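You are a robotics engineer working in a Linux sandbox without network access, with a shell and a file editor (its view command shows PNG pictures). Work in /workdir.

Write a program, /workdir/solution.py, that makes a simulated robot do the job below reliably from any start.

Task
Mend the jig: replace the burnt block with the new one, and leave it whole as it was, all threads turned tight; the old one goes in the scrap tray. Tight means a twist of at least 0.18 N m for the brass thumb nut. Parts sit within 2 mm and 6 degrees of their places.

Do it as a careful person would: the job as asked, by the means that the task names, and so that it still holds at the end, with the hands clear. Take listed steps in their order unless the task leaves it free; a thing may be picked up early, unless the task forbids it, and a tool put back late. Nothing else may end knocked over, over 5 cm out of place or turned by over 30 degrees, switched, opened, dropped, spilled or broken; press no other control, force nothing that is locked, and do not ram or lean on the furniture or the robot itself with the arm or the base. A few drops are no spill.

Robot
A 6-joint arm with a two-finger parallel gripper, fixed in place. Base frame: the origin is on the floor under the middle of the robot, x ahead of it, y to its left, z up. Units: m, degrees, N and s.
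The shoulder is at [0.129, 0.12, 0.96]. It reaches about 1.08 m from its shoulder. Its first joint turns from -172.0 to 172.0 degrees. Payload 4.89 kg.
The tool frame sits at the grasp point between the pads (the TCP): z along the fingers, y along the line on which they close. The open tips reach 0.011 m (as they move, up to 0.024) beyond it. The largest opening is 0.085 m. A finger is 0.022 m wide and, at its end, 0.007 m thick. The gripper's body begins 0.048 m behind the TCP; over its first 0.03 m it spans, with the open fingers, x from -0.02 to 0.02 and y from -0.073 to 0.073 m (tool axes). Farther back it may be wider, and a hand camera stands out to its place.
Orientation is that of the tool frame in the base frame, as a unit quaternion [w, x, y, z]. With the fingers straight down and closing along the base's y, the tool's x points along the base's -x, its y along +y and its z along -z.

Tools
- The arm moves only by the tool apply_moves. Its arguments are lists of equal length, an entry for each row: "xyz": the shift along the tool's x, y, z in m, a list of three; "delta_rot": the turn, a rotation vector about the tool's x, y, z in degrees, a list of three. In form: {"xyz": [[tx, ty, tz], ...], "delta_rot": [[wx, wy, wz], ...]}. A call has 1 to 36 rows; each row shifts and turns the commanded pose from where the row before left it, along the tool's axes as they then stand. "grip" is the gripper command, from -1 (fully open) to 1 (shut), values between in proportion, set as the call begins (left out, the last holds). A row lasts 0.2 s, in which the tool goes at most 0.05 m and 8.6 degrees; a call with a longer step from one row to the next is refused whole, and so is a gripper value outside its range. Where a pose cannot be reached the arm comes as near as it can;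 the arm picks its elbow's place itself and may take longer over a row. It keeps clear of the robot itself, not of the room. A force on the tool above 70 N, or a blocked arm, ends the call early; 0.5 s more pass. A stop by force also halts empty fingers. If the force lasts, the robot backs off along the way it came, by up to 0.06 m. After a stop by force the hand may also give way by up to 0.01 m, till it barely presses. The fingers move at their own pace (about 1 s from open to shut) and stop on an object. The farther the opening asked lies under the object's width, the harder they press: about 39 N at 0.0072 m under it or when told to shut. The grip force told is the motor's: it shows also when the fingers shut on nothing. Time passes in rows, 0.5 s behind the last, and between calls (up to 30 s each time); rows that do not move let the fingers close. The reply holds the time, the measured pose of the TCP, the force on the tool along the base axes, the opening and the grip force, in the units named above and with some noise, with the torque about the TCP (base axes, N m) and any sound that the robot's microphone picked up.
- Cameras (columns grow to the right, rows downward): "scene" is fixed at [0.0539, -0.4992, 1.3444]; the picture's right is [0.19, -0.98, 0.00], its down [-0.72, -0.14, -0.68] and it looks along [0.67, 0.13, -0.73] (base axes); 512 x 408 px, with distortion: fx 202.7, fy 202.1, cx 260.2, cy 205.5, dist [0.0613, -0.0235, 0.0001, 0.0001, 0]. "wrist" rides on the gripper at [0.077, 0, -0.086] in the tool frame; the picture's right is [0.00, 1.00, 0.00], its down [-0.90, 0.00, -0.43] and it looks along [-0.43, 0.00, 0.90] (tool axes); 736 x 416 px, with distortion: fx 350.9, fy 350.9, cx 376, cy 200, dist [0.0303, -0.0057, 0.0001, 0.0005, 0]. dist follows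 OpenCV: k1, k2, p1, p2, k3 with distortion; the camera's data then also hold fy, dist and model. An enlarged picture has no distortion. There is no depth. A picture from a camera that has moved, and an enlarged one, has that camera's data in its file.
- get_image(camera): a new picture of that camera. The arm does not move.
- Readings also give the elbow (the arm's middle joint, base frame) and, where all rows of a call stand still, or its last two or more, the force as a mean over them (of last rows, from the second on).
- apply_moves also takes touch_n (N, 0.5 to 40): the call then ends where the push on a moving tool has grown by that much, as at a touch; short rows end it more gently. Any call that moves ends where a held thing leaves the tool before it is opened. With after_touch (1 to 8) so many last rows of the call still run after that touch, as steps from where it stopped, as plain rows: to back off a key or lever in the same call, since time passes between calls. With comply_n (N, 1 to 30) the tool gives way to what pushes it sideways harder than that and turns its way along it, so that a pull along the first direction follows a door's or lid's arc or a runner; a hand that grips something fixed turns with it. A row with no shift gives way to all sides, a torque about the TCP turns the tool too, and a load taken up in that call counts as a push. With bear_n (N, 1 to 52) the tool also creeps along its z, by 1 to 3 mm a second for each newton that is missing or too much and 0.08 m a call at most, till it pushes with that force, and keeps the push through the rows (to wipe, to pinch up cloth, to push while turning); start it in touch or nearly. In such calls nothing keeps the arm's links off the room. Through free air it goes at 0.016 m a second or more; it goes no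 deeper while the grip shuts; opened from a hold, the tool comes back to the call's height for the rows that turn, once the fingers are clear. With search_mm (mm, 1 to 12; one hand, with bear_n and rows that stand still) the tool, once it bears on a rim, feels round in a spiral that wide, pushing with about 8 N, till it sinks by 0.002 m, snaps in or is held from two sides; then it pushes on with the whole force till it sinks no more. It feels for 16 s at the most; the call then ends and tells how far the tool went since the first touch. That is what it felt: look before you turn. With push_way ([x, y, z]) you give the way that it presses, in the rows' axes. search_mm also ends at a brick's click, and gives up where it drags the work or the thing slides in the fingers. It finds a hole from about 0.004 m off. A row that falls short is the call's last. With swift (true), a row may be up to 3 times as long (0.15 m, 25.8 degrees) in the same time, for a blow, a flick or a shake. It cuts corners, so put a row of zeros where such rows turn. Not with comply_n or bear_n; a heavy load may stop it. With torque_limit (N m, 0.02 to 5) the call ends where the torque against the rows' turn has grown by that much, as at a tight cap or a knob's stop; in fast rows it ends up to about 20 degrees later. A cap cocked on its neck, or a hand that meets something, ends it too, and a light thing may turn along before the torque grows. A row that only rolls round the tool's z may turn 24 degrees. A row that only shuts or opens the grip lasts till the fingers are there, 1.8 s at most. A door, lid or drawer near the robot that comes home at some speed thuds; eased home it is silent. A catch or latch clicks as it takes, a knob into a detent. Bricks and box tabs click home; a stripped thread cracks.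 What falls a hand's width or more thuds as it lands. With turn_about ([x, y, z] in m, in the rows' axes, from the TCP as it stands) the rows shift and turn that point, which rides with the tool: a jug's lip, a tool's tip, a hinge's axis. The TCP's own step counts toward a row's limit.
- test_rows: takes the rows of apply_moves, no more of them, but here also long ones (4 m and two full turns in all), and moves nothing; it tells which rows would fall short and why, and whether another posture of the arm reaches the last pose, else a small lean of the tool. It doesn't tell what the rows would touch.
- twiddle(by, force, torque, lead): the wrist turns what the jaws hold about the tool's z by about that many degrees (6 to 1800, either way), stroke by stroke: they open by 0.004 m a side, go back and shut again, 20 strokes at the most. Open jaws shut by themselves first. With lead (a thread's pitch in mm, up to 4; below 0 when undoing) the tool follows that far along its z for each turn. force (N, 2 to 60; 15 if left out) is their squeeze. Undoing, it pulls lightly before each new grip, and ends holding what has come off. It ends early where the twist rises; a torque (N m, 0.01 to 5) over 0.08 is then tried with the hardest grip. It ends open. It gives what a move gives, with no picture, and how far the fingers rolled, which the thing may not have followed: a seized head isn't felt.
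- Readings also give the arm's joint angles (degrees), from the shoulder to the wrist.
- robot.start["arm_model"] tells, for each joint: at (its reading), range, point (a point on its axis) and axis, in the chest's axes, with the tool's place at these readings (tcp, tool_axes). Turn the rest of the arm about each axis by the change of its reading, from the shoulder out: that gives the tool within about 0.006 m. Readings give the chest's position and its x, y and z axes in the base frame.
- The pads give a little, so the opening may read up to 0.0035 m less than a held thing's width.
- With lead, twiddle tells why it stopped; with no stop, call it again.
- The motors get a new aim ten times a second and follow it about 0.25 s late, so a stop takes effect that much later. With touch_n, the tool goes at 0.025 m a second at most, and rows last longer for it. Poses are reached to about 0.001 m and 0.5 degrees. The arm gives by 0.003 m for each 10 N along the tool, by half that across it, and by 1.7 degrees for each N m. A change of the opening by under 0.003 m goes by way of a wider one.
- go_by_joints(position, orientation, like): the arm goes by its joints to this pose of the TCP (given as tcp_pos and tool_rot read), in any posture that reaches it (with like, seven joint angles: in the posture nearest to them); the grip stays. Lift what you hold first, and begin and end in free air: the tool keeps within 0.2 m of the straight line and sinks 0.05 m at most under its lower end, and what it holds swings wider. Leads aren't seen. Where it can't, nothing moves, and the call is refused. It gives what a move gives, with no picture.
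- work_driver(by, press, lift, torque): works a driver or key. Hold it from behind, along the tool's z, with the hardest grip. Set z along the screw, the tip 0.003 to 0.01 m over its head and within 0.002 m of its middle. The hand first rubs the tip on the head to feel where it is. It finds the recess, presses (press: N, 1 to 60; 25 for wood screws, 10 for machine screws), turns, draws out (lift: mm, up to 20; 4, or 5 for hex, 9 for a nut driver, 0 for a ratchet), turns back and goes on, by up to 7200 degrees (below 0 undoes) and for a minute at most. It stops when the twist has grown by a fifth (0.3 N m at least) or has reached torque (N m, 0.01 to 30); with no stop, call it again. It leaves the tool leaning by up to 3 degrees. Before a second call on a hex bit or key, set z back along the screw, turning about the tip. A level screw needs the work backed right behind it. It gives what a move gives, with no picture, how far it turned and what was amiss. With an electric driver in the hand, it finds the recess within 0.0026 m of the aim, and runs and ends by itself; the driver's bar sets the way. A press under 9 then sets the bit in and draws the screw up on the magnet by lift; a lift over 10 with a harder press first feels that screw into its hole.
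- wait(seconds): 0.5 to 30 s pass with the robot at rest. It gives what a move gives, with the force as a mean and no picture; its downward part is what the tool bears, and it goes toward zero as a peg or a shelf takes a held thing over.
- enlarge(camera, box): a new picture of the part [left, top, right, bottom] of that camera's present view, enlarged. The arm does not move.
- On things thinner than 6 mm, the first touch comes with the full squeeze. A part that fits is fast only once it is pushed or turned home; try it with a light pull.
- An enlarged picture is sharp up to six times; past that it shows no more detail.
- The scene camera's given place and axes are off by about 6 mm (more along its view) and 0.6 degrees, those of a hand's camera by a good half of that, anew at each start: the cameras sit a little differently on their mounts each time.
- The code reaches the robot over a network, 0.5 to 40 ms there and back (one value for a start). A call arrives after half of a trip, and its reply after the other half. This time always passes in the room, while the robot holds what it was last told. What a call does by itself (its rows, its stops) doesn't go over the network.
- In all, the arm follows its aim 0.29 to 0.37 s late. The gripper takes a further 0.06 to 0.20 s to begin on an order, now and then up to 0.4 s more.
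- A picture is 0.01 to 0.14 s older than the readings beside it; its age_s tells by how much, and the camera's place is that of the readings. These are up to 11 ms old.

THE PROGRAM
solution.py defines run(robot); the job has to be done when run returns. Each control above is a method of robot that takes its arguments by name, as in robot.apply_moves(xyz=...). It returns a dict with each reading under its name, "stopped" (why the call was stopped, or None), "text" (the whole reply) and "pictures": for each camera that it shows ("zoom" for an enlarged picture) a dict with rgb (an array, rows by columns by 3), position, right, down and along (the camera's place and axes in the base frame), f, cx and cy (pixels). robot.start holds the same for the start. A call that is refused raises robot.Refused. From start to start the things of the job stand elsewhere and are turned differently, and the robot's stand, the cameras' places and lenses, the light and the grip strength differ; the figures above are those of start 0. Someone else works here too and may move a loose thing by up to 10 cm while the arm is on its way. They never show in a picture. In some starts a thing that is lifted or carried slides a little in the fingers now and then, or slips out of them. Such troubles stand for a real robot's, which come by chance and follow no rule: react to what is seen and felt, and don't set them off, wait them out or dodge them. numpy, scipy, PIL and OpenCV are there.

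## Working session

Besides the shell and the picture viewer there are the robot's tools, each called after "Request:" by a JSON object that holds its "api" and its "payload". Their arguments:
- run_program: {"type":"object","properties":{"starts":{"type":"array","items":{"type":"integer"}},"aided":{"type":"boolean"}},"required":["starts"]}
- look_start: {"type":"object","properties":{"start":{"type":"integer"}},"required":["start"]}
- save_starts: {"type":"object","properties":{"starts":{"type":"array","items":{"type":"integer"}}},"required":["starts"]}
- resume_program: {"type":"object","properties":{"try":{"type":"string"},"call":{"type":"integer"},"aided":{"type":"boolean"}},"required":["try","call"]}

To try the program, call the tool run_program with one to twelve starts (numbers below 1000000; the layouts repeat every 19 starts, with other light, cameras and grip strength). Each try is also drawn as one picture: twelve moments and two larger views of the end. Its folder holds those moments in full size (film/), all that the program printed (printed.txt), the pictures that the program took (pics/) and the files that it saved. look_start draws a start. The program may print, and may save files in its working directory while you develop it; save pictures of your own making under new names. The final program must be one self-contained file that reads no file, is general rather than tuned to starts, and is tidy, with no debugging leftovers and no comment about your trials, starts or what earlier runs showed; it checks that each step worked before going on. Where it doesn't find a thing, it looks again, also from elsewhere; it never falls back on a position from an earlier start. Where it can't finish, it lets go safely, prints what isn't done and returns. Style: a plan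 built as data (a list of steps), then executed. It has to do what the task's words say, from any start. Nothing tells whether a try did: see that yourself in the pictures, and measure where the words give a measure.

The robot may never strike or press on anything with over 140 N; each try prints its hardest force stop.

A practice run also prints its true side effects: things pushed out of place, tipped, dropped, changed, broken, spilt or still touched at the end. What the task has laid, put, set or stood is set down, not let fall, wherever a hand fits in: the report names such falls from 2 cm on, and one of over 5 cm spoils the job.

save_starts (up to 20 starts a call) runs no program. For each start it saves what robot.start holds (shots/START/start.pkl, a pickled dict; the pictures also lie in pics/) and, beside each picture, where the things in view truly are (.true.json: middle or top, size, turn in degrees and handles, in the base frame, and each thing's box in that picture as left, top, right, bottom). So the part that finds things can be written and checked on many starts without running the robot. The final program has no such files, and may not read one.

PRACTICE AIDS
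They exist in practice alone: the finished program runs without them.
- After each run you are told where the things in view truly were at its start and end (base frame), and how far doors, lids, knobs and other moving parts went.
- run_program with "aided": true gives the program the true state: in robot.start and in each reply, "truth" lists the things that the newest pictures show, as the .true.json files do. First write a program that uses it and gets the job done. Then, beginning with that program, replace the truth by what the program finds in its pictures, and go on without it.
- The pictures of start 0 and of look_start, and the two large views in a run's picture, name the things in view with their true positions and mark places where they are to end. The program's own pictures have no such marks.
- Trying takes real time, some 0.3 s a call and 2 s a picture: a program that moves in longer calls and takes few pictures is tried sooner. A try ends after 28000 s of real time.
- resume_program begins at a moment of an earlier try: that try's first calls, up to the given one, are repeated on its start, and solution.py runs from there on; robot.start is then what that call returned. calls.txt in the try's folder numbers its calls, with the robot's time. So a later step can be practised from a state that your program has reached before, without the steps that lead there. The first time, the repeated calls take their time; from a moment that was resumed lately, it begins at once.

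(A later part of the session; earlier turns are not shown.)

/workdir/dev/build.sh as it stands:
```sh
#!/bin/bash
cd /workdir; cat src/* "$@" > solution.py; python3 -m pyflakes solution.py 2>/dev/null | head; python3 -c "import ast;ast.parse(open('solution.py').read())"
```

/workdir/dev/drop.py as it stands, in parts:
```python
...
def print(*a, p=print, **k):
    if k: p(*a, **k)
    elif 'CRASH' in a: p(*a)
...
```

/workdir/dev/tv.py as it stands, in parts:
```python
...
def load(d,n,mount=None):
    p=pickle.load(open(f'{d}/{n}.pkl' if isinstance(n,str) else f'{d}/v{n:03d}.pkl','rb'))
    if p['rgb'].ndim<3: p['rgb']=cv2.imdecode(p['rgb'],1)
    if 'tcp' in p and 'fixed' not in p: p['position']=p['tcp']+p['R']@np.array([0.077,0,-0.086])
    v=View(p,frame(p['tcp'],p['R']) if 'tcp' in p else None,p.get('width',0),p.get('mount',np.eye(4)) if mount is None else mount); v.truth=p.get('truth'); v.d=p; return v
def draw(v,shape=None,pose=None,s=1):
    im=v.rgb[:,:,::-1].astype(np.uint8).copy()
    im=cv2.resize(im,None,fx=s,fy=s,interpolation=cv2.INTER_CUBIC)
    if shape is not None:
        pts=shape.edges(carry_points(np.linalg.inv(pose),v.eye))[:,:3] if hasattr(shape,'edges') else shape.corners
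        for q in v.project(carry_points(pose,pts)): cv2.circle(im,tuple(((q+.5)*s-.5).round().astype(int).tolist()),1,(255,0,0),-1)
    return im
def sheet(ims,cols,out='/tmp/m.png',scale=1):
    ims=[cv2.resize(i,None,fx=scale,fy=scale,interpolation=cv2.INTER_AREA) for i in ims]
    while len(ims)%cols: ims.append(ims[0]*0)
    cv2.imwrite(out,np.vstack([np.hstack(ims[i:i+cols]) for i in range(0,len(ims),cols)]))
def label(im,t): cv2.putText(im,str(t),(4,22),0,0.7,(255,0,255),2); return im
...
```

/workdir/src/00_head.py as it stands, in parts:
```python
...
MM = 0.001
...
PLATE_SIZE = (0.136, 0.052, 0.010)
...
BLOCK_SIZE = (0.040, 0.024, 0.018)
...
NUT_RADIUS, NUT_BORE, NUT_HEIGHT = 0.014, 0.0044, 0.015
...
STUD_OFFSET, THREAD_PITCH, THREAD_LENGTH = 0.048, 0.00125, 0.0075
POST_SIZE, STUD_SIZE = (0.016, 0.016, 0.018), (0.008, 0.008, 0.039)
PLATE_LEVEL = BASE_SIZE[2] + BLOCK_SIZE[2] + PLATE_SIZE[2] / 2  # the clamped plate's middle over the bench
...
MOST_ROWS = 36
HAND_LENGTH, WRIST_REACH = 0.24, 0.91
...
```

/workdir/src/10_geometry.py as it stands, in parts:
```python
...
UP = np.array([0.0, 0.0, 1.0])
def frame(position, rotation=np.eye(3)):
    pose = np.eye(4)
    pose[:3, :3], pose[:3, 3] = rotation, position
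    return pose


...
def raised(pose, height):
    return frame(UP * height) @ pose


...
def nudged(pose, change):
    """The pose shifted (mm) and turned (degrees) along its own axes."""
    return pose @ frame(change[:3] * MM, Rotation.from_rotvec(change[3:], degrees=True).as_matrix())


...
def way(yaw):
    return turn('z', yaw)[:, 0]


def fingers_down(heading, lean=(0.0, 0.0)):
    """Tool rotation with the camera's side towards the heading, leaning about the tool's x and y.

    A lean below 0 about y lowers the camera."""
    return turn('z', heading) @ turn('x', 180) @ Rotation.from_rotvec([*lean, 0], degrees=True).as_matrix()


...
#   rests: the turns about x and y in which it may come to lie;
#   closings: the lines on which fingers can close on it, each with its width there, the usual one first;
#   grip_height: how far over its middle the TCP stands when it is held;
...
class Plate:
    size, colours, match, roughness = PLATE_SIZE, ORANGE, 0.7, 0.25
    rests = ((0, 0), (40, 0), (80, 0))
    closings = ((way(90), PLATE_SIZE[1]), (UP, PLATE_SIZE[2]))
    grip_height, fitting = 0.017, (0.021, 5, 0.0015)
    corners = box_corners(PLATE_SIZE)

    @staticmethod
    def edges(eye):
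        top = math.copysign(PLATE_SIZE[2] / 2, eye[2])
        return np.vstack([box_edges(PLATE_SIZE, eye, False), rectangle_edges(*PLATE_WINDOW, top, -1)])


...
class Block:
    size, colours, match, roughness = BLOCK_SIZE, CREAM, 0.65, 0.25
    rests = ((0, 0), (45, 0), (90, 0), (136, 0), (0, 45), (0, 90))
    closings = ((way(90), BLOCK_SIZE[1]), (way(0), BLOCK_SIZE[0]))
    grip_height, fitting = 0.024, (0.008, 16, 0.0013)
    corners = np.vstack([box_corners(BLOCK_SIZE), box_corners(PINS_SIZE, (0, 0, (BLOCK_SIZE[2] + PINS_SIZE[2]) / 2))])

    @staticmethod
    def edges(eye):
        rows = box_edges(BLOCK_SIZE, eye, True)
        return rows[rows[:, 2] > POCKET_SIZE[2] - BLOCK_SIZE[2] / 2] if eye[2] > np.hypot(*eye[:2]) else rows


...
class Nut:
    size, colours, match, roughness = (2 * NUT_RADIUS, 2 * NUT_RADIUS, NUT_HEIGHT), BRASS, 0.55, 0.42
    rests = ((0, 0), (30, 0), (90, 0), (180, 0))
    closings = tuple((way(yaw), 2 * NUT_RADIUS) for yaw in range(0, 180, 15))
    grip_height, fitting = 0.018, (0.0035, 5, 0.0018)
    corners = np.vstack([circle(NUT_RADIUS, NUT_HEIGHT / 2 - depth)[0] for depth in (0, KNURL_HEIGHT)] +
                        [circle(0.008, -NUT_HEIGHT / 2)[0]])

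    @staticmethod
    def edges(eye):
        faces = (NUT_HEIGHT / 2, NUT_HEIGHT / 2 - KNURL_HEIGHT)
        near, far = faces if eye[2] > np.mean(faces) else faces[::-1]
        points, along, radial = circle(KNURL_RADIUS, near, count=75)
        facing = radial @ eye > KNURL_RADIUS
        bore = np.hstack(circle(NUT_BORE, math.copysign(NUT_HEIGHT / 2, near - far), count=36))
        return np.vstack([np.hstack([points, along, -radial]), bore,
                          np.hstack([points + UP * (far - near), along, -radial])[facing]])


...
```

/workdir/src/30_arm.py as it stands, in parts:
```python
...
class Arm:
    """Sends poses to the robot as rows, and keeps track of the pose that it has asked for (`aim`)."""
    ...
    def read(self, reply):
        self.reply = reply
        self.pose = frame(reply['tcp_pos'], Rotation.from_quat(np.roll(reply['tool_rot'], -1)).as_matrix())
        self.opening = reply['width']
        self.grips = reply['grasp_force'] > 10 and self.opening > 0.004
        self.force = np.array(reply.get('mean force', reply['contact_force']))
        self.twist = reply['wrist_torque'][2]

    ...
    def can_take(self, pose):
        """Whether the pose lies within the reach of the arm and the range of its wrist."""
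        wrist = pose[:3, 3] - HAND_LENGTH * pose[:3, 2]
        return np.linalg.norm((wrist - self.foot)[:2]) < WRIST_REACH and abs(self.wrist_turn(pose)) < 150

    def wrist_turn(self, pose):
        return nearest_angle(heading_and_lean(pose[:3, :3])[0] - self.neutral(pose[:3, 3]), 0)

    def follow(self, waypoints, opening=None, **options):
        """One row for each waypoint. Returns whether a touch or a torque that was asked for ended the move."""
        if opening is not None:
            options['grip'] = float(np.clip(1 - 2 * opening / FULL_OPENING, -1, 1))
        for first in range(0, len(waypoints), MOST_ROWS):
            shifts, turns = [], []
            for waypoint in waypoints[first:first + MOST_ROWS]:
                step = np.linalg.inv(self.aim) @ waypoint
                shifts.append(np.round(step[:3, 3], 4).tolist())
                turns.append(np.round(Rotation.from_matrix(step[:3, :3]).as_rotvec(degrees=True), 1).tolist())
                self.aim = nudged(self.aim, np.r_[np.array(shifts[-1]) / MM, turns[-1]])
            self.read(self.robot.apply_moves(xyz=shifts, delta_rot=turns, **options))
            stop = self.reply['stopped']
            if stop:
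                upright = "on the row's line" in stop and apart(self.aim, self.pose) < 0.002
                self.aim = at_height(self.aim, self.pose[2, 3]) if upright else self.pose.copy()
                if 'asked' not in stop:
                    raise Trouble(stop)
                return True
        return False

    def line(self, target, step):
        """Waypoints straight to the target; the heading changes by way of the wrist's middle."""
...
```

```bash
cd /workdir; grep -E "DROP|STUDY|RESULT|TROUBLE" runs/024_start1*/log.txt | grep -v start11 | cut -d: -f2- | cut -c1-190 | head -70
```

```text
DROP 0 near nut
STUDY near nut view 37 True guess [ 577.49 -606.85  770.35] got [ 579.45 -615.66  755.96] tilt 176 true ([0.579, -0.616, 0.757], 180, [0.75, 0.765])
STUDY near nut view 46 True guess [ 599.27 -471.21  770.35] got [ 600.63 -472.88  763.8 ] tilt 88 true ([0.601, -0.472, 0.764], 90, [0.747, 0.781])
DROP 1 new block
STUDY new block view 71 True guess [ 696.66 -539.55  770.35] got [ 691.6  -535.91  786.1 ] tilt 16 true ([0.691, -0.534, 0.792], 17, [0.774, 0.811])
DROP 2 plate
STUDY plate view 89 True guess [ 573.96 -496.68  770.35] got [ 573.06 -497.93  766.07] tilt 11 true ([0.573, -0.498, 0.767], 11, [0.75, 0.783])
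DROP 3 far nut
STUDY far nut view 108 False guess [ 549.38 -557.15  770.35] got [ 679.11 -603.82  849.49] tilt 0 true ([0.593, -0.471, 0.757], 0, [0.75, 0.765])
STUDY far nut view 119 False guess [ 522.19 -557.09  770.35] got [ 679.11 -603.82  849.49] tilt 0 true ([0.593, -0.471, 0.757], 0, [0.75, 0.765])
TROUBLE the far nut is not to be seen
STUDY far nut view 128 False guess [ 549.37 -557.26  770.35] got [ 679.11 -603.82  849.49] tilt 0 true ([0.593, -0.471, 0.757], 0, [0.75, 0.765])
STUDY far nut view 139 False guess [ 522.34 -557.58  770.35] got [ 679.11 -603.82  849.49] tilt 0 true ([0.593, -0.471, 0.757], 0, [0.75, 0.765])
STUDY far nut view 145 False guess [ 507.47 -448.8   770.35] got [ 679.11 -603.82  849.49] tilt 0 true ([0.593, -0.471, 0.757], 0, [0.75, 0.765])
TROUBLE the far nut is not to be seen
STUDY far nut view 154 False guess [ 549.11 -557.58  770.35] got [ 679.11 -603.82  849.49] tilt 0 true ([0.593, -0.471, 0.757], 0, [0.75, 0.765])
STUDY far nut view 165 False guess [ 522.25 -557.5   770.35] got [ 679.11 -603.82  849.49] tilt 0 true ([0.593, -0.471, 0.757], 0, [0.75, 0.765])
TROUBLE the far nut is not to be seen
STUDY far nut view 174 False guess [ 549.39 -557.56  770.35] got [ 679.11 -603.82  849.49] tilt 0 true ([0.593, -0.471, 0.757], 0, [0.75, 0.765])
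STUDY far nut view 185 False guess [ 521.63 -557.36  770.35] got [ 679.11 -603.82  849.49] tilt 0 true ([0.593, -0.471, 0.757], 0, [0.75, 0.765])
STUDY far nut view 191 False guess [ 502.25 -448.77  770.35] got [ 679.11 -603.82  849.49] tilt 0 true ([0.593, -0.471, 0.757], 0, [0.75, 0.765])
STUDY far nut view 197 False guess [ 442.15 -428.12  770.35] got [ 679.11 -603.82  849.49] tilt 0 true ([0.593, -0.471, 0.757], 0, [0.75, 0.765])
TROUBLE the far nut is not to be seen
STUDY far nut view 206 False guess [ 549.23 -557.34  770.35] got [ 679.11 -603.82  849.49] tilt 0 true ([0.593, -0.471, 0.757], 0, [0.75, 0.765])
TROUBLE the far nut is not to be seen
STUDY far nut view 220 False guess [ 549.22 -557.14  770.35] got [ 679.11 -603.82  849.49] tilt 0 true ([0.593, -0.471, 0.757], 0, [0.75, 0.765])
STUDY far nut view 227 True guess [ 514.76 -461.32  770.35] got [ 594.2  -471.75  757.85] tilt 0 true ([0.593, -0.471, 0.757], 0, [0.75, 0.765])
STUDY far nut view 239 False guess [ 547.39 -555.36  770.35] got [ 590.28 -484.21  757.85] tilt 0 true ([0.59, -0.484, 0.757], 0, [0.75, 0.765])
STUDY far nut view 252 False guess [ 521.92 -557.15  770.35] got [ 590.28 -484.21  757.85] tilt 0 true ([0.59, -0.484, 0.757], 0, [0.75, 0.765])
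STUDY far nut view 259 True guess [ 588.17 -491.05  770.35] got [ 590.6  -484.92  756.33] tilt 5 true ([0.59, -0.484, 0.757], 0, [0.75, 0.765])
DROP 4 new block
STUDY new block view 286 True guess [ 506.53 -573.47  770.35] got [ 494.35 -568.49  759.35] tilt 0 true ([0.494, -0.568, 0.765], 0, [0.75, 0.779])
STUDY near nut view 301 False guess [ 546.45 -552.49  770.35] got [ 594.86 -473.43  757.84] tilt 0 true ([0.586, -0.661, 0.757], 0, [0.75, 0.765])
STUDY near nut view 312 False guess [ 556.07 -280.23  770.35] got [ 594.86 -473.43  757.84] tilt 0 true ([0.586, -0.661, 0.757], 0, [0.75, 0.765])
STUDY near nut view 320 False guess [ 521.19 -554.14  770.35] got [ 594.86 -473.43  757.84] tilt 0 true ([0.586, -0.661, 0.757], 0, [0.75, 0.765])
TROUBLE the near nut is not to be seen
STUDY near nut view 330 False guess [ 509.3  -437.73  770.35] got [ 594.86 -473.43  757.84] tilt 0 true ([0.586, -0.661, 0.757], 0, [0.75, 0.765])
STUDY near nut view 336 False guess [ 546.26 -552.99  770.35] got [ 594.86 -473.43  757.84] tilt 0 true ([0.586, -0.661, 0.757], 0, [0.75, 0.765])
STUDY near nut view 348 False guess [ 521.16 -553.82  770.35] got [ 594.86 -473.43  757.84] tilt 0 true ([0.586, -0.661, 0.757], 0, [0.75, 0.765])
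TROUBLE the near nut is not to be seen
STUDY near nut view 359 False guess [ 513.21 -443.04  770.35] got [ 594.86 -473.43  757.84] tilt 0 true ([0.586, -0.661, 0.757], 0, [0.75, 0.765])
STUDY near nut view 365 False guess [ 546.23 -552.88  770.35] got [ 594.86 -473.43  757.84] tilt 0 true ([0.586, -0.661, 0.757], 0, [0.75, 0.765])
STUDY near nut view 376 False guess [ 553.79 -282.58  770.35] got [ 594.86 -473.43  757.84] tilt 0 true ([0.586, -0.661, 0.757], 0, [0.75, 0.765])
STUDY near nut view 382 False guess [ 566.97 -242.68  770.35] got [ 594.86 -473.43  757.84] tilt 0 true ([0.586, -0.661, 0.757], 0, [0.75, 0.765])
STUDY near nut view 389 False guess [ 520.55 -554.03  770.35] got [ 594.86 -473.43  757.84] tilt 0 true ([0.586, -0.661, 0.757], 0, [0.75, 0.765])
TROUBLE the near nut is not to be seen
STUDY near nut view 400 False guess [ 546.21 -552.46  770.35] got [ 594.86 -473.43  757.84] tilt 0 true ([0.586, -0.661, 0.757], 0, [0.75, 0.765])
STUDY near nut view 411 False guess [ 557.01 -276.01  770.35] got [ 594.86 -473.43  757.84] tilt 0 true ([0.586, -0.661, 0.757], 0, [0.75, 0.765])
STUDY near nut view 417 False guess [ 604.24 -246.13  770.35] got [ 594.86 -473.43  757.84] tilt 0 true ([0.586, -0.661, 0.757], 0, [0.75, 0.765])
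STUDY near nut view 424 False guess [ 501.58 -449.02  770.35] got [ 594.86 -473.43  757.84] tilt 0 true ([0.586, -0.661, 0.757], 0, [0.75, 0.765])
STUDY near nut view 430 False guess [ 521.   -554.26  770.35] got [ 594.86 -473.43  757.84] tilt 0 true ([0.586, -0.661, 0.757], 0, [0.75, 0.765])
TROUBLE the near nut is not to be seen
STUDY near nut view 441 False guess [ 512.34 -439.61  770.35] got [ 594.86 -473.43  757.84] tilt 0 true ([0.586, -0.661, 0.757], 0, [0.75, 0.765])
STUDY near nut view 447 False guess [ 546.27 -552.57  770.35] got [ 594.86 -473.43  757.84] tilt 0 true ([0.586, -0.661, 0.757], 0, [0.75, 0.765])
TROUBLE the near nut is not to be seen
STUDY near nut view 464 False guess [ 512.15 -440.17  770.35] got [ 594.86 -473.43  757.84] tilt 0 true ([0.586, -0.661, 0.757], 0, [0.75, 0.765])
STUDY near nut view 470 False guess [ 546.2  -552.52  770.35] got [ 594.86 -473.43  757.84] tilt 0 true ([0.586, -0.661, 0.757], 0, [0.75, 0.765])
STUDY near nut view 477 False guess [ 461.4  -427.63  770.35] got [ 594.86 -473.43  757.84] tilt 0 true ([0.586, -0.661, 0.757], 0, [0.75, 0.765])
STUDY near nut view 483 False guess [ 423.89 -431.35  770.35] got [ 594.86 -473.43  757.84] tilt 0 true ([0.586, -0.661, 0.757], 0, [0.75, 0.765])
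TROUBLE the near nut is not to be seen
STUDY near nut view 500 False guess [ 509.77 -437.67  770.35] got [ 594.86 -473.43  757.84] tilt 0 true ([0.586, -0.661, 0.757], 0, [0.75, 0.765])
STUDY near nut view 506 False guess [ 546.31 -553.08  770.35] got [ 594.86 -473.43  757.84] tilt 0 true ([0.586, -0.661, 0.757], 0, [0.75, 0.765])
STUDY near nut view 517 False guess [ 570.26 -312.7   770.35] got [ 594.86 -473.43  757.84] tilt 0 true ([0.586, -0.661, 0.757], 0, [0.75, 0.765])
STUDY near nut view 523 False guess [ 555.58 -239.51  770.35] got [ 594.86 -473.43  757.84] tilt 0 true ([0.586, -0.661, 0.757], 0, [0.75, 0.765])
TROUBLE the near nut is not to be seen
STUDY near nut view 534 False guess [ 513.15 -440.85  770.35] got [ 594.86 -473.43  757.84] tilt 0 true ([0.586, -0.661, 0.757], 0, [0.75, 0.765])
STUDY near nut view 540 False guess [ 546.25 -553.02  770.35] got [ 594.86 -473.43  757.84] tilt 0 true ([0.586, -0.661, 0.757], 0, [0.75, 0.765])
STUDY near nut view 551 False guess [ 570.98 -236.91  770.35] got [ 594.86 -473.43  757.84] tilt 0 true ([0.586, -0.661, 0.757], 0, [0.75, 0.765])
STUDY near nut view 559 False guess [ 520.81 -554.46  770.35] got [ 594.86 -473.43  757.84] tilt 0 true ([0.586, -0.661, 0.757], 0, [0.75, 0.765])
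TROUBLE the near nut is not to be seen
```

```bash
cd /workdir; cat > /tmp/a.py <<'E'
exec(open('dev/tv.py').read())
d='runs/024_start1'
ims=[]
for n in (98,100,101,102,103,104,105,106,107,109,110,111):
    v=load(d,n); im=draw(v); im=cv2.resize(im,(552,312)); ims.append(label(im,'%d %s'%(n,v.d['tag'][-26:])))
sheet(ims,3)
E
python3 /tmp/a.py; grep -n "DROP 3" -A14 runs/024_start1/log.txt | cut -c1-200; grep -n "DROP 3" -B12 runs/024_start1/log.txt | cut -c1-200
```

```text
464:DROP 3 far nut
465-387 t597 drop_run.regroup.rest r0 p[ 679.1 -603.5  866.9] h-202.3 l[0.2 0.3] F[0.1 0.2 0.2] T[-0.02 -0.01 -0.01] w40.4 g0 
466-388 t599 regroup.set_opening.follow r1 p[ 678.4 -604.2  866.8] h-202.3 l[0.2 0.3] F[-0. -0.  0.] T[0.   0.02 0.  ] w50.4 g0 
467-STEP pick_up (<<run_path>.Part object at 0x7f47bc708910>,)
468-389 t600 go.move.follow r3 p[ 676.2 -604.2  946.8] h-224.3 l[-0.  -0.1] F[ 0.9  0.2 -0.2] T[-0.04  0.02  0.  ] w85.1 g0 
469-390 t601 look_from.look.rest r0 p[ 676.4 -604.2  947.6] h-224.2 l[-0.  -0.1] F[ 0.1  0.2 -0.2] T[0.01 0.04 0.06] w85.1 g0 
470-   view 101 search.look_from.look
471-392 t603 go.move.follow r6 p[ 590.7 -508.5 1056.4] h89.8 l[ 0.1 -0.1] F[-0.4  0.8 -0.1] T[-0.02  0.    0.01] w85.1 g0 
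472-393 t604 look_from.look.rest r0 p[ 590.5 -508.4 1057.5] h89.8 l[-0.  -0.2] F[-0.1 -0.2  0.2] T[ 0.    0.   -0.03] w85.1 g0 
473-   view 102 search.look_from.look
474-395 t606 go.move.follow r5 p[ 549.5 -557.2  890.3] h71.4 l[ 0.1 -0.1] F[ 0.1 -0.1 -0.2] T[-0.01  0.01  0.  ] w85.1 g0 
475-396 t607 look_from.look.rest r0 p[ 549.6 -557.   890.4] h71.4 l[ 0.1 -0.2] F[ 0.  -0.2 -0. ] T[ 0.   -0.02  0.03] w85.1 g0 
476-   view 103 study.look_from.look
477-   view 104 search.study.look_closer
478-399 t610 go.move.follow r8 p[ 549.7 -556.8  885.6] h-228.8 l[ 0.  -0.3] F[0.2 0.1 0.1] T[ 0.02 -0.04  0.01] w85.1 g0 
452-   edges Nut at [ 585.84 -661.33  757.74] yaw -141.5 moved [ 0.05 -0.17 -0.    0.   -0.   -0.  ] share 1.00
453-377 t582 grasp.move.follow r1 p[ 585.6 -661.2  803.6] h-231.3 l[-0.2  0.4] F[-0.4  0.7 -0.2] T[-0.02  0.    0.04] w44.0 g0 
454-378 t584 grasp.feel.follow r7 p[ 585.7 -661.3  775.2] h-231.3 l[-0.2  0.4] F[-0.4 -0.2  0. ] T[ 0.   -0.02 -0.02] w44.0 g0 
455-379 t586 grasp.set_opening.follow r1 p[ 585.7 -661.3  775.4] h-231.7 l[-0.2  0.4] F[-0.1  0.1  0.2] T[-0.01 -0.02 -0.02] w28.1 g42 
456-380 t588 grasp.feel.follow r8 p[ 585.3 -661.3  803.8] h-231.7 l[-0.2  0.4] F[-0.3  0.4 -0.9] T[-0.02 -0.02  0.01] w28.1 g42 
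457-381 t589 examine.look.rest r0 p[ 585.3 -661.3  803.9] h-231.7 l[-0.2  0.4] F[ 0.1  0.1 -0.6] T[-0.03 -0.02  0.02] w28.1 g42 
458-   view 99 pick_up.examine.look
459-   view 100 pick_up.examine.look_closer
460-   edges Nut at [ 585.24 -661.5   786.49] yaw 128.3 moved [-0.22  0.24  0.57 -0.02  0.29  0.  ] share 0.98
461-384 t590 rise.move.follow r2 p[ 585.4 -660.9  866.5] h-231.7 l[-0.2  0.1] F[ 0.2 -1.  -0.1] T[-0.03 -0.03  0.  ] w28.1 g42 
462-385 t594 drop_run.follow r16 p[ 748.3 -559.   865.9] h-180.3 l[0.2 0.5] F[ 0.5 -0.3 -0.7] T[-0.06 -0.02  0.  ] w28.1 g42 
463-386 t596 drop_run.follow r3 p[ 679.1 -603.5  866.8] h-202.3 l[0.2 0.3] F[-0.1 -0.1  0.4] T[0.01 0.03 0.06] w40.4 g0 
464:DROP 3 far nut
```

View /tmp/m.png

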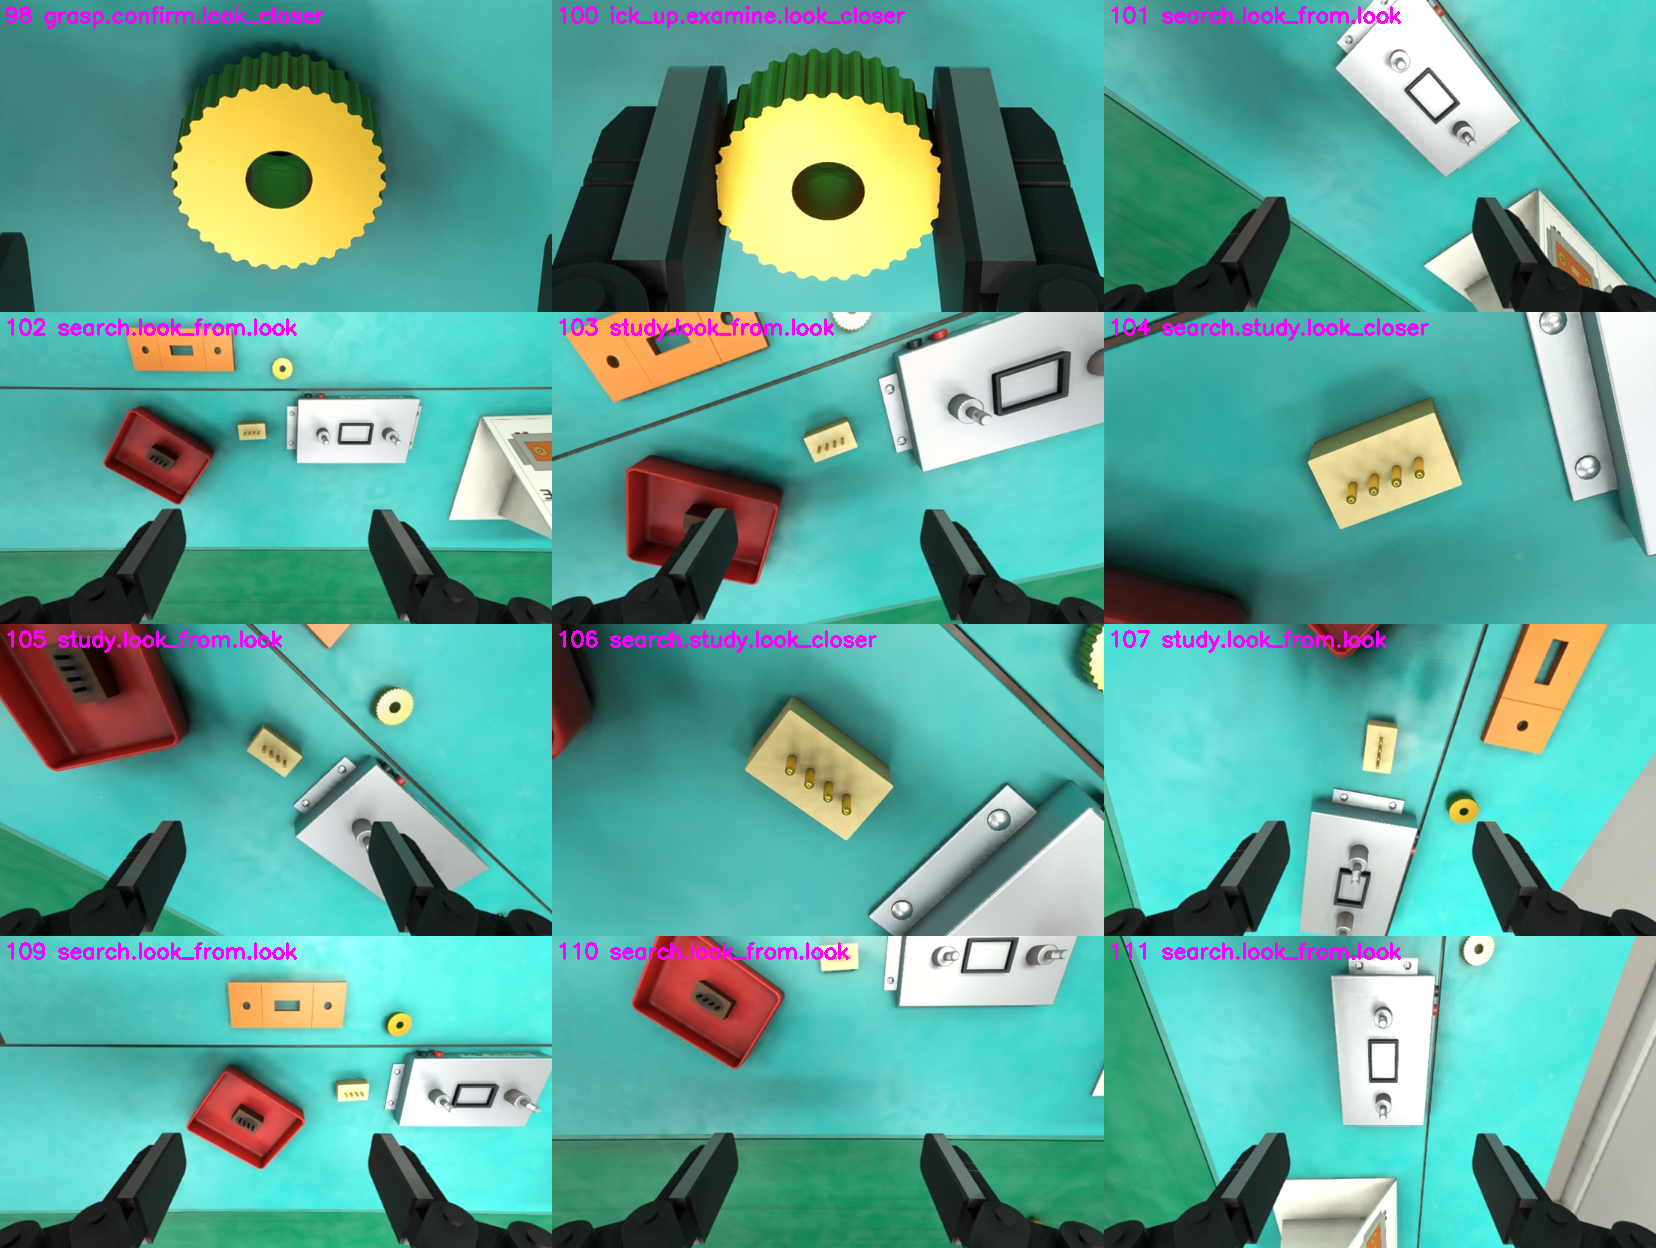

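```bash
cd /workdir; ls runs/024_start1 | grep -v pkl; ls runs/024_start1/film; cat > /tmp/a.py <<'E'
exec(open('dev/tv.py').read())
d='runs/024_start1'
v=load(d,110); print([(t['name'],t['centre']) for t in v.truth])
import glob
f=sorted(glob.glob(d+'/film/*'))
ims=[cv2.imread(x) for x in f]
print([i.shape for i in ims][:3])
sheet([cv2.resize(i,(640,510)) for i in (ims[0],ims[5],ims[-1])],3)
E
python3 /tmp/a.py
```

```text
calls.txt
film
film.png
log.txt
pics
printed.txt
solution.py
00_0s.png
01_53s.png
02_107s.png
03_180s.png
04_281s.png
05_464s.png
06_639s.png
07_843s.png
08_1051s.png
09_1327s.png
10_1642s.png
11_1999s.pngTraceback (most recent call last):
  File "/tmp/a.py", line 3, in <module>
    v=load(d,110); print([(t['name'],t['centre']) for t in v.truth])
                                     ~^^^^^^^^^^
KeyError: 'centre'
```

View /tmp/m.png

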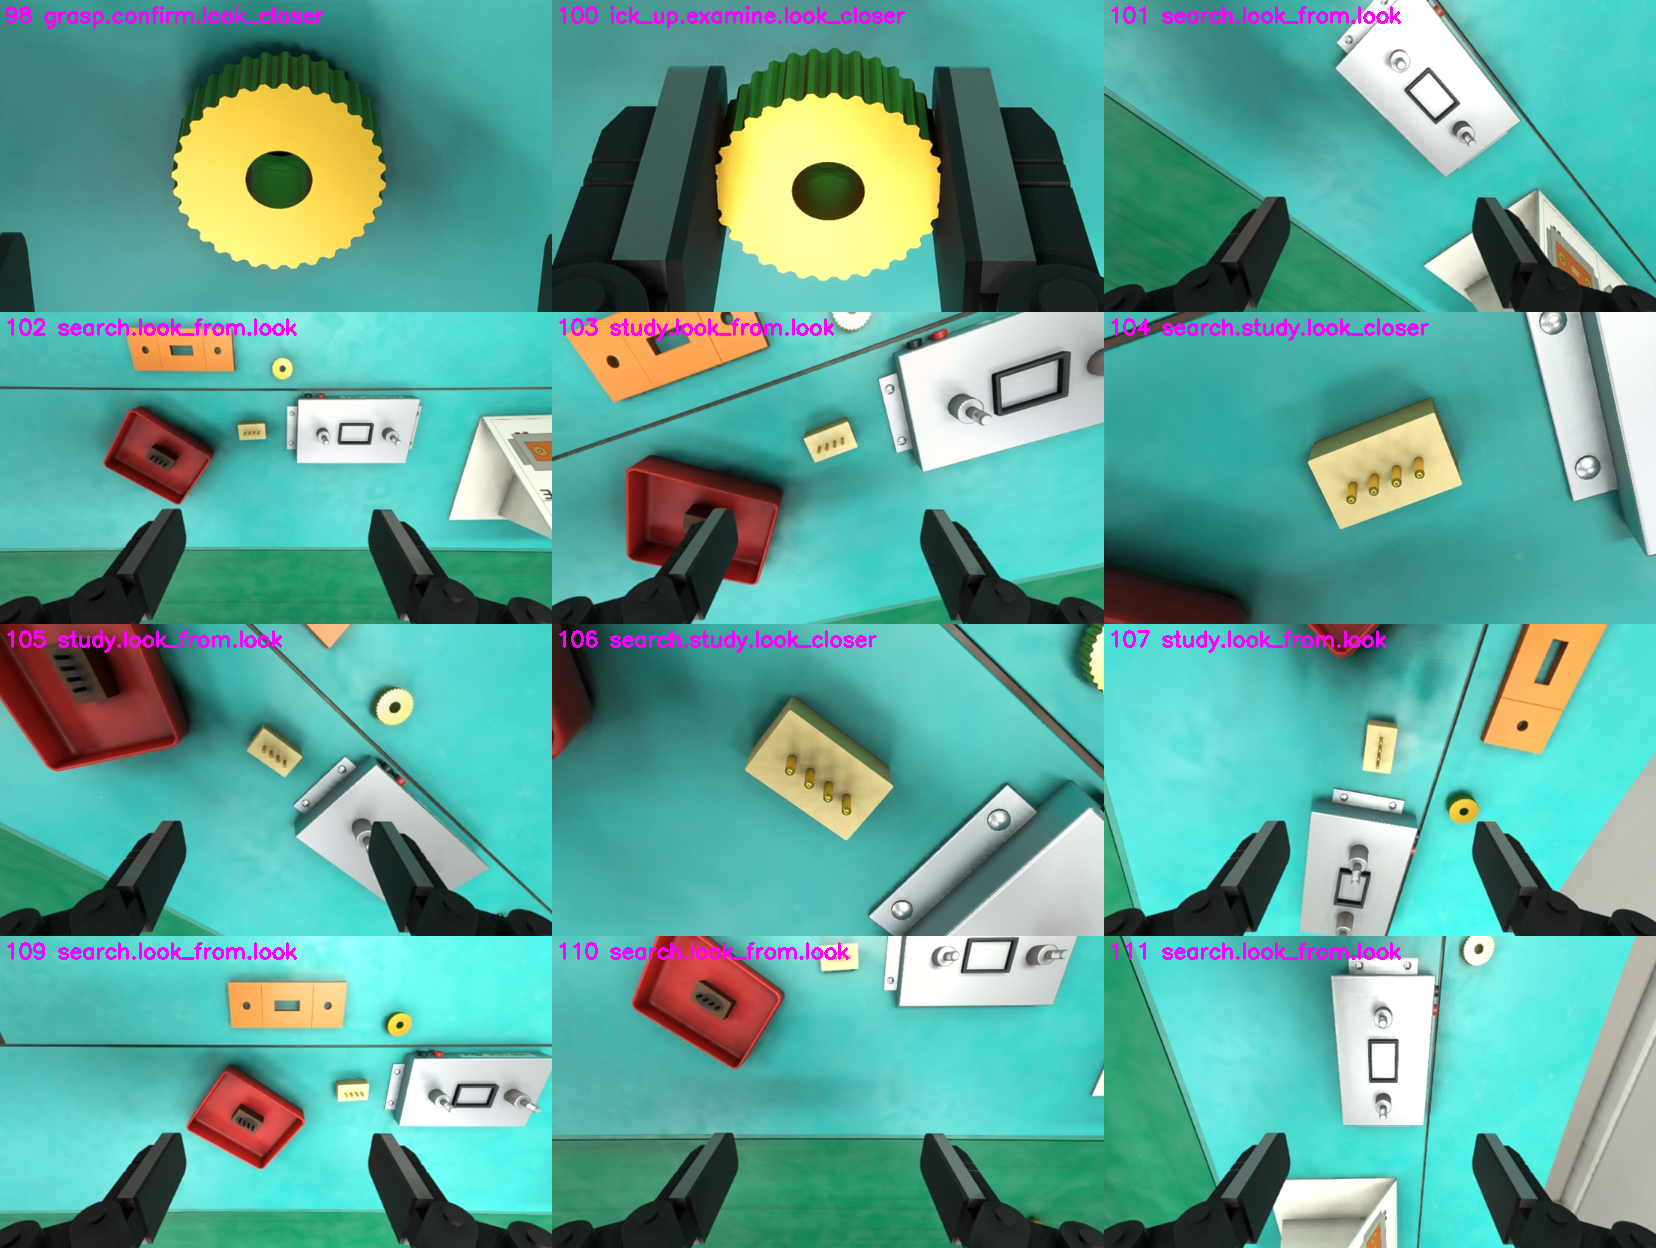

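```bash
cd /workdir; cat > /tmp/a.py <<'E'
exec(open('dev/tv.py').read())
d='runs/024_start1'
v=load(d,110); print([(t['name'],t.get('centre',t.get('top'))) for t in v.truth])
import glob
f=sorted(glob.glob(d+'/film/*'))
ims=[cv2.imread(x) for x in f]
print([i.shape for i in ims][:3])
sheet([cv2.resize(i,(640,510)) for i in (ims[0],ims[-1])],2,out='/tmp/n.png')
E
python3 /tmp/a.py
```

```text
[('orange clamp plate', [0.459, -0.449, 0.755]), ('new block', [0.548, -0.56, 0.765]), ('brass thumb nut', [0.895, -0.991, 0.761]), ('brass thumb nut', [0.593, -0.471, 0.757]), ('burnt block', [0.403, -0.605, 0.769]), ('scrap tray', [0.402, -0.604, 0.754]), ('scrap tray', [0.402, -0.604, 0.765])]
[(400, 640, 3), (400, 640, 3), (400, 640, 3)]
```

View /tmp/n.png

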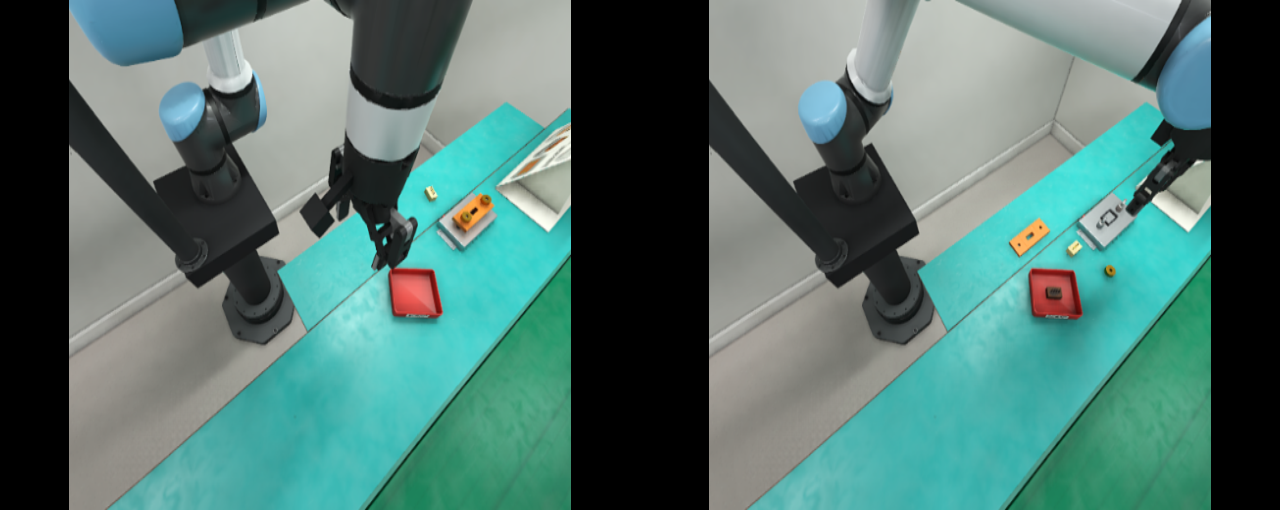

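```bash
cd /workdir; cat > dev/t.py <<'E'

def run(robot):
    a = Arm(robot)
    def test(target):
        ws = a.line(target, 0.1); prev = a.aim; S = []; T = []
        for w in ws:
            st = np.linalg.inv(prev) @ w; prev = w
            S.append(np.round(st[:3, 3], 4).tolist()); T.append(np.round(Rotation.from_matrix(st[:3, :3]).as_rotvec(degrees=True), 1).tolist())
        try:
            r = robot.test_rows(xyz=S, delta_rot=T); print(len(S), {k: v for k, v in r.items() if k != 'pictures'})
        except robot.Refused as e: print('REF', e)
    test(frame((0.6, 0.1, 0.8), fingers_down(180)))
    test(frame((0.82, 0.11, 0.8), fingers_down(-156, (0, 55))))
    test(frame((0.6, 0.11, 0.8), fingers_down(0, (0, 55))))
    print(robot.start['arm_model'])
E
dev/build.sh dev/t.py
```

```text
(no output)
```

Request:
{"api": "run_program", "payload": {"starts": [3], "aided": true}}

```text
start 3: the program ran to its end; ended at 0 s after 3 calls; force stops 0; side effects: none; picture: runs/025_start3/film.png
truly, at the start (base frame, m): orange clamp plate middle [0.785, 0.205, 0.797], turned -135.0 degrees; new block middle [0.893, 0.15, 0.765], turned 111.0 degrees; brass thumb nut middle [0.819, 0.239, 0.81], turned -135.0 degrees; brass thumb nut middle [0.751, 0.171, 0.81], turned -135.0 degrees; burnt block middle [0.785, 0.205, 0.789], turned -135.0 degrees; scrap tray top [0.614, 0.031, 0.754], turned 106.0 degrees; scrap tray middle [0.614, 0.031, 0.765], turned 106.0 degrees
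truly, at the end (base frame, m): orange clamp plate middle [0.785, 0.205, 0.797], turned -135.0 degrees; new block middle [0.893, 0.15, 0.765], turned 111.0 degrees; brass thumb nut middle [0.819, 0.239, 0.81], turned -135.0 degrees; brass thumb nut middle [0.751, 0.171, 0.81], turned -135.0 degrees; burnt block middle [0.785, 0.205, 0.789], turned -135.0 degrees; scrap tray top [0.614, 0.031, 0.754], turned 106.0 degrees; scrap tray middle [0.614, 0.031, 0.765], turned 106.0 degrees
entre': [0.751, 0.171, 0.81], 'size': [0.028, 0.028, 0.015], 'yaw': -135.0, 'tilt': 0, 'foot_top_z': [0.802, 0.817]}, {'name': 'burnt block', 'centre': [0.785, 0.205, 0.789], 'size': [0.04, 0.024, 0.03], 'yaw': -135.0, 'tilt': 0, 'foot_top_z': [0.774, 0.804]}, {'name': 'scrap tray', 'top': [0.614, 0.031, 0.754], 'size': [0.12, 0.1], 'yaw': 106.0}, {'name': 'scrap tray', 'centre': [0.614, 0.031, 0.765], 'size': [0.13, 0.11, 0.03], 'yaw': 106.0, 'tilt': 0, 'foot_top_z': [0.75, 0.78]}]}
24 {'stopped': None, 'text': 'would fall short: row 24 (row 24: joint 6 at its end (1 is at the shoulder); short by 0.009 m and 7.0 degrees; another posture of the arm reaches the last pose)', 'would fall short': 'row 24 (row 24: joint 6 at its end (1 is at the shoulder); short by 0.009 m and 7.0 degrees; another posture of the arm reaches the last pose)', 'truth': [{'name': 'orange clamp plate', 'centre': [0.785, 0.205, 0.797], 'size': [0.136, 0.052, 0.01], 'yaw': -135.0, 'tilt': 0, 'foot_top_z': [0.792, 0.802]}, {'name': 'new block', 'centre': [0.893, 0.15, 0.765], 'size': [0.04, 0.024, 0.03], 'yaw': 111.0, 'tilt': 0, 'foot_top_z': [0.75, 0.779]}, {'name': 'brass thumb nut', 'centre': [0.819, 0.239, 0.81], 'size': [0.028, 0.028, 0.015], 'yaw': -135.0, 'tilt': 0, 'foot_top_z': [0.802, 0.817]}, {'name': 'brass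 thumb nut', 'centre': [0.751, 0.171, 0.81], 'size': [0.028, 0.028, 0.015], 'yaw': -135.0, 'tilt': 0, 'foot_top_z': [0.802, 0.817]}, {'name': 'burnt block', 'centre': [0.785, 0.205, 0.789], 'size': [0.04, 0.024, 0.03], 'yaw': -135.0, 'tilt': 0, 'foot_top_z': [0.774, 0.804]}, {'name': 'scrap tray', 'top': [0.614, 0.031, 0.754], 'size': [0.12, 0.1], 'yaw': 106.0}, {'name': 'scrap tray', 'centre': [0.614, 0.031, 0.765], 'size': [0.13, 0.11, 0.03], 'yaw': 106.0, 'tilt': 0, 'foot_top_z': [0.75, 0.78]}]}
{'at': [6.75, 5.19, 0.0, 102.33, 107.52, 89.99, 6.76], 'range': [[-170.0, 170.0], [-95.0, 112.0], [0.0, 0.0], [2.0, 164.0], [-66.0, 273.0], [-170.0, 170.0], [-175.0, 175.0]], 'point': [[0.06, 0.0, 0.0], [0.0438, 0.137, 0.0], [0.0438, 0.137, 0.0], [0.0974, 0.0115, 0.4233], [0.4686, 0.0554, 0.3053], [0.4537, 0.1815, 0.3053], [0.553, 0.1933, 0.2053]], 'axis': [[0.0, 0.0, 1.0], [-0.1176, 0.9931, 0.0], [0.0, 0.0, 0.0], [-0.1176, 0.9931, 0.0], [0.1176, -0.9931, 0.0], [-0.9931, -0.1176, 0.0], [0.0, 0.0002, -1.0]], 'slides': [False, False, False, False, False, False, False], 'tcp': [0.553, 0.1933, 0.0632], 'tool_axes': [[-1.0, 0.0001, 0.0], [0.0001, 1.0, 0.0002], [0.0, 0.0002, -1.0]]}
```

```bash
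cd /workdir; cut -c1-330 runs/025_start3/printed.txt | head -3
```

```text
3 {'stopped': None, 'text': 'every row is in reach', 'every row is in reach': '', 'truth': [{'name': 'orange clamp plate', 'centre': [0.785, 0.205, 0.797], 'size': [0.136, 0.052, 0.01], 'yaw': -135.0, 'tilt': 0, 'foot_top_z': [0.792, 0.802]}, {'name': 'new block', 'centre': [0.893, 0.15, 0.765], 'size': [0.04, 0.024, 0.03], 'yaw
8 {'stopped': None, 'text': 'would fall short: row 7, 8 (row 7: joint 3 at its end (1 is at the shoulder); short by 0.02 m and 3.0 degrees; no clear posture reaches the last pose from here)', 'would fall short': 'row 7, 8 (row 7: joint 3 at its end (1 is at the shoulder); short by 0.02 m and 3.0 degrees; no clear posture reaches
24 {'stopped': None, 'text': 'would fall short: row 24 (row 24: joint 6 at its end (1 is at the shoulder); short by 0.009 m and 7.0 degrees; another posture of the arm reaches the last pose)', 'would fall short': 'row 24 (row 24: joint 6 at its end (1 is at the shoulder); short by 0.009 m and 7.0 degrees; another posture of the 
```

```bash
cd /workdir; cp -r src src_old2; python3 - <<'E'
import re
def sub(f, a, b):
    s = open(f).read(); assert s.count(a) == 1, (f, a, s.count(a)); open(f, 'w').write(s.replace(a, b))
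sub('src/00_head.py', "POST_SIZE, STUD_SIZE = (0.016, 0.016, 0.018)", "POST_SIZE, STUD_SIZE = (0.021, 0.021, 0.018)")
sub('src/10_geometry.py', "#   closings: the lines on which fingers can close on it, each with its width there, the usual one first;", "#   closings: the lines on which fingers can close on it;")
sub('src/10_geometry.py', "closings = ((way(90), PLATE_SIZE[1]), (UP, PLATE_SIZE[2]))", "closings = (way(90), UP)")
sub('src/10_geometry.py', "closings = ((way(90), BLOCK_SIZE[1]), (way(0), BLOCK_SIZE[0]))", "closings = (way(90), way(0))")
sub('src/10_geometry.py', "closings = tuple((way(yaw), 2 * NUT_RADIUS) for yaw in range(0, 180, 15))", "closings = tuple(way(yaw) for yaw in range(0, 180, 15))")
sub('src/30_arm.py', '''        """Whether the pose lies within the reach of the arm and the range of its wrist."""
        wrist = pose[:3, 3] - HAND_LENGTH * pose[:3, 2]
        return np.linalg.norm((wrist - self.foot)[:2]) < WRIST_REACH and abs(self.wrist_turn(pose)) < 150
''', '''        """Whether the arm can come down to the pose from above."""
        wrist = pose[:3, 3] - HAND_LENGTH * pose[:3, 2]
        if np.linalg.norm((wrist - self.foot)[:2]) > WRIST_REACH or abs(self.wrist_turn(pose)) > 150:
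            return False
        rows, _ = self.rows_for(self.line(raised(pose, 0.09), 0.05)[::-3][::-1] + [pose])
        return 'would fall short' not in self.robot.test_rows(**rows)
''')
sub('src/30_arm.py', '''    def follow(self, waypoints''', '''    def rows_for(self, waypoints):
        """The rows that lead through the waypoints, and the pose in which they end."""
        aim, shifts, turns = self.aim, [], []
        for waypoint in waypoints:
            step = np.linalg.inv(aim) @ waypoint
            shifts.append(np.round(step[:3, 3], 4).tolist())
            turns.append(np.round(Rotation.from_matrix(step[:3, :3]).as_rotvec(degrees=True), 1).tolist())
            aim = nudged(aim, np.r_[np.array(shifts[-1]) / MM, turns[-1]])
        return {'xyz': shifts, 'delta_rot': turns}, aim

    def follow(self, waypoints''')
sub('src/30_arm.py', '''            shifts, turns = [], []
            for waypoint in waypoints[first:first + MOST_ROWS]:
                step = np.linalg.inv(self.aim) @ waypoint
                shifts.append(np.round(step[:3, 3], 4).tolist())
                turns.append(np.round(Rotation.from_matrix(step[:3, :3]).as_rotvec(degrees=True), 1).tolist())
                self.aim = nudged(self.aim, np.r_[np.array(shifts[-1]) / MM, turns[-1]])
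            self.read(self.robot.apply_moves(xyz=shifts, delta_rot=turns, **options))
''', '''            rows, self.aim = self.rows_for(waypoints[first:first + MOST_ROWS])
            self.read(self.robot.apply_moves(**rows, **options))
''')
E
grep -h "out of reach" runs/02[234]_*/log.txt | wc -l; grep -m1 -B2 -A5 "out of reach" runs/024_start3/log.txt | cut -c1-330; for d in runs/023_* runs/024_*; do echo $d $(grep "out of reach" $d/log.txt | awk '{print $3}' | sort | uniq -c); done
```

```text
39
385 t611 grasp.feel.follow r8 p[826.1 153.2 804.7] h-49.5 l[ 3.  -0.1] F[-0.2  0.  -0.4] T[ 0.02  0.04 -0.01] w26.7 g40 
386 t612 rise.move.follow r2 p[826.3 153.4 867.3] h-49.5 l[ 3.  -0.1] F[-0.4  0.2 -0.1] T[-0.01  0.01 -0.02] w26.7 g40 
387 t616 go.move.follow r24 p[820.5 110.9 866.3] h-156.5 l[ 1.4 33.3] F[-0.9  0.  -1. ] T[0.02 0.04 0.01] w26.7 g40 out of reach, approached as far as the arm can: row 15 (row 15: joint 3 at its end (1 is at the shoulder); short by 0.001 m and 3.0 degrees)
388 t617 go.move.follow r2 p[823.5 112.3 854.9] h-156.4 l[ 1.4 33.2] F[ 0.3  0.1 -0.5] T[0.01 0.02 0.  ] w26.7 g40 out of reach, approached as far as the arm can: row 1 (row 1: joint 3 at its end (1 is at the shoulder); short by 0.021 m and 0.0 degrees)
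389 t620 put.feel.follow r16 p[828.4 115.2 833.7] h-156.3 l[ 1.2 32.7] F[-0.3  1.   0. ] T[-0.02  0.   -0.04] w26.7 g40 out of reach, approached as far as the arm can: row 12 (row 12: joint 3 at its end (1 is at the shoulder); short by 0.003 m and 0.0 degrees)
TROUBLE the place for the far nut is not level and clear
390 t621 carry_out.regroup.rest r0 p[828.4 115.2 833.9] h-156.3 l[ 1.2 32.7] F[ 0.1  0.2 -0.2] T[ 0.01  0.01 -0.04] w26.7 g40 
391 t622 rise.move.follow r1 p[825.7 113.9 855.1] h-156.3 l[ 1.2 32.7] F[ 0.1 -0.5 -0.4] T[ 0.   -0.01  0.  ] w26.7 g40 out of reach, approached as far as the arm can: row 1 (row 1: joint 3 at its end (1 is at the shoulder); short by 0.012 m and 0.0 degrees)
runs/023_start13
runs/023_start17
runs/024_start1 1 go.move.follow
runs/024_start11 7 go.move.follow
runs/024_start3 16 go.move.follow 8 put.feel.follow 7 rise.move.follow
runs/024_start6
runs/024_start8
runs/024_start9
```

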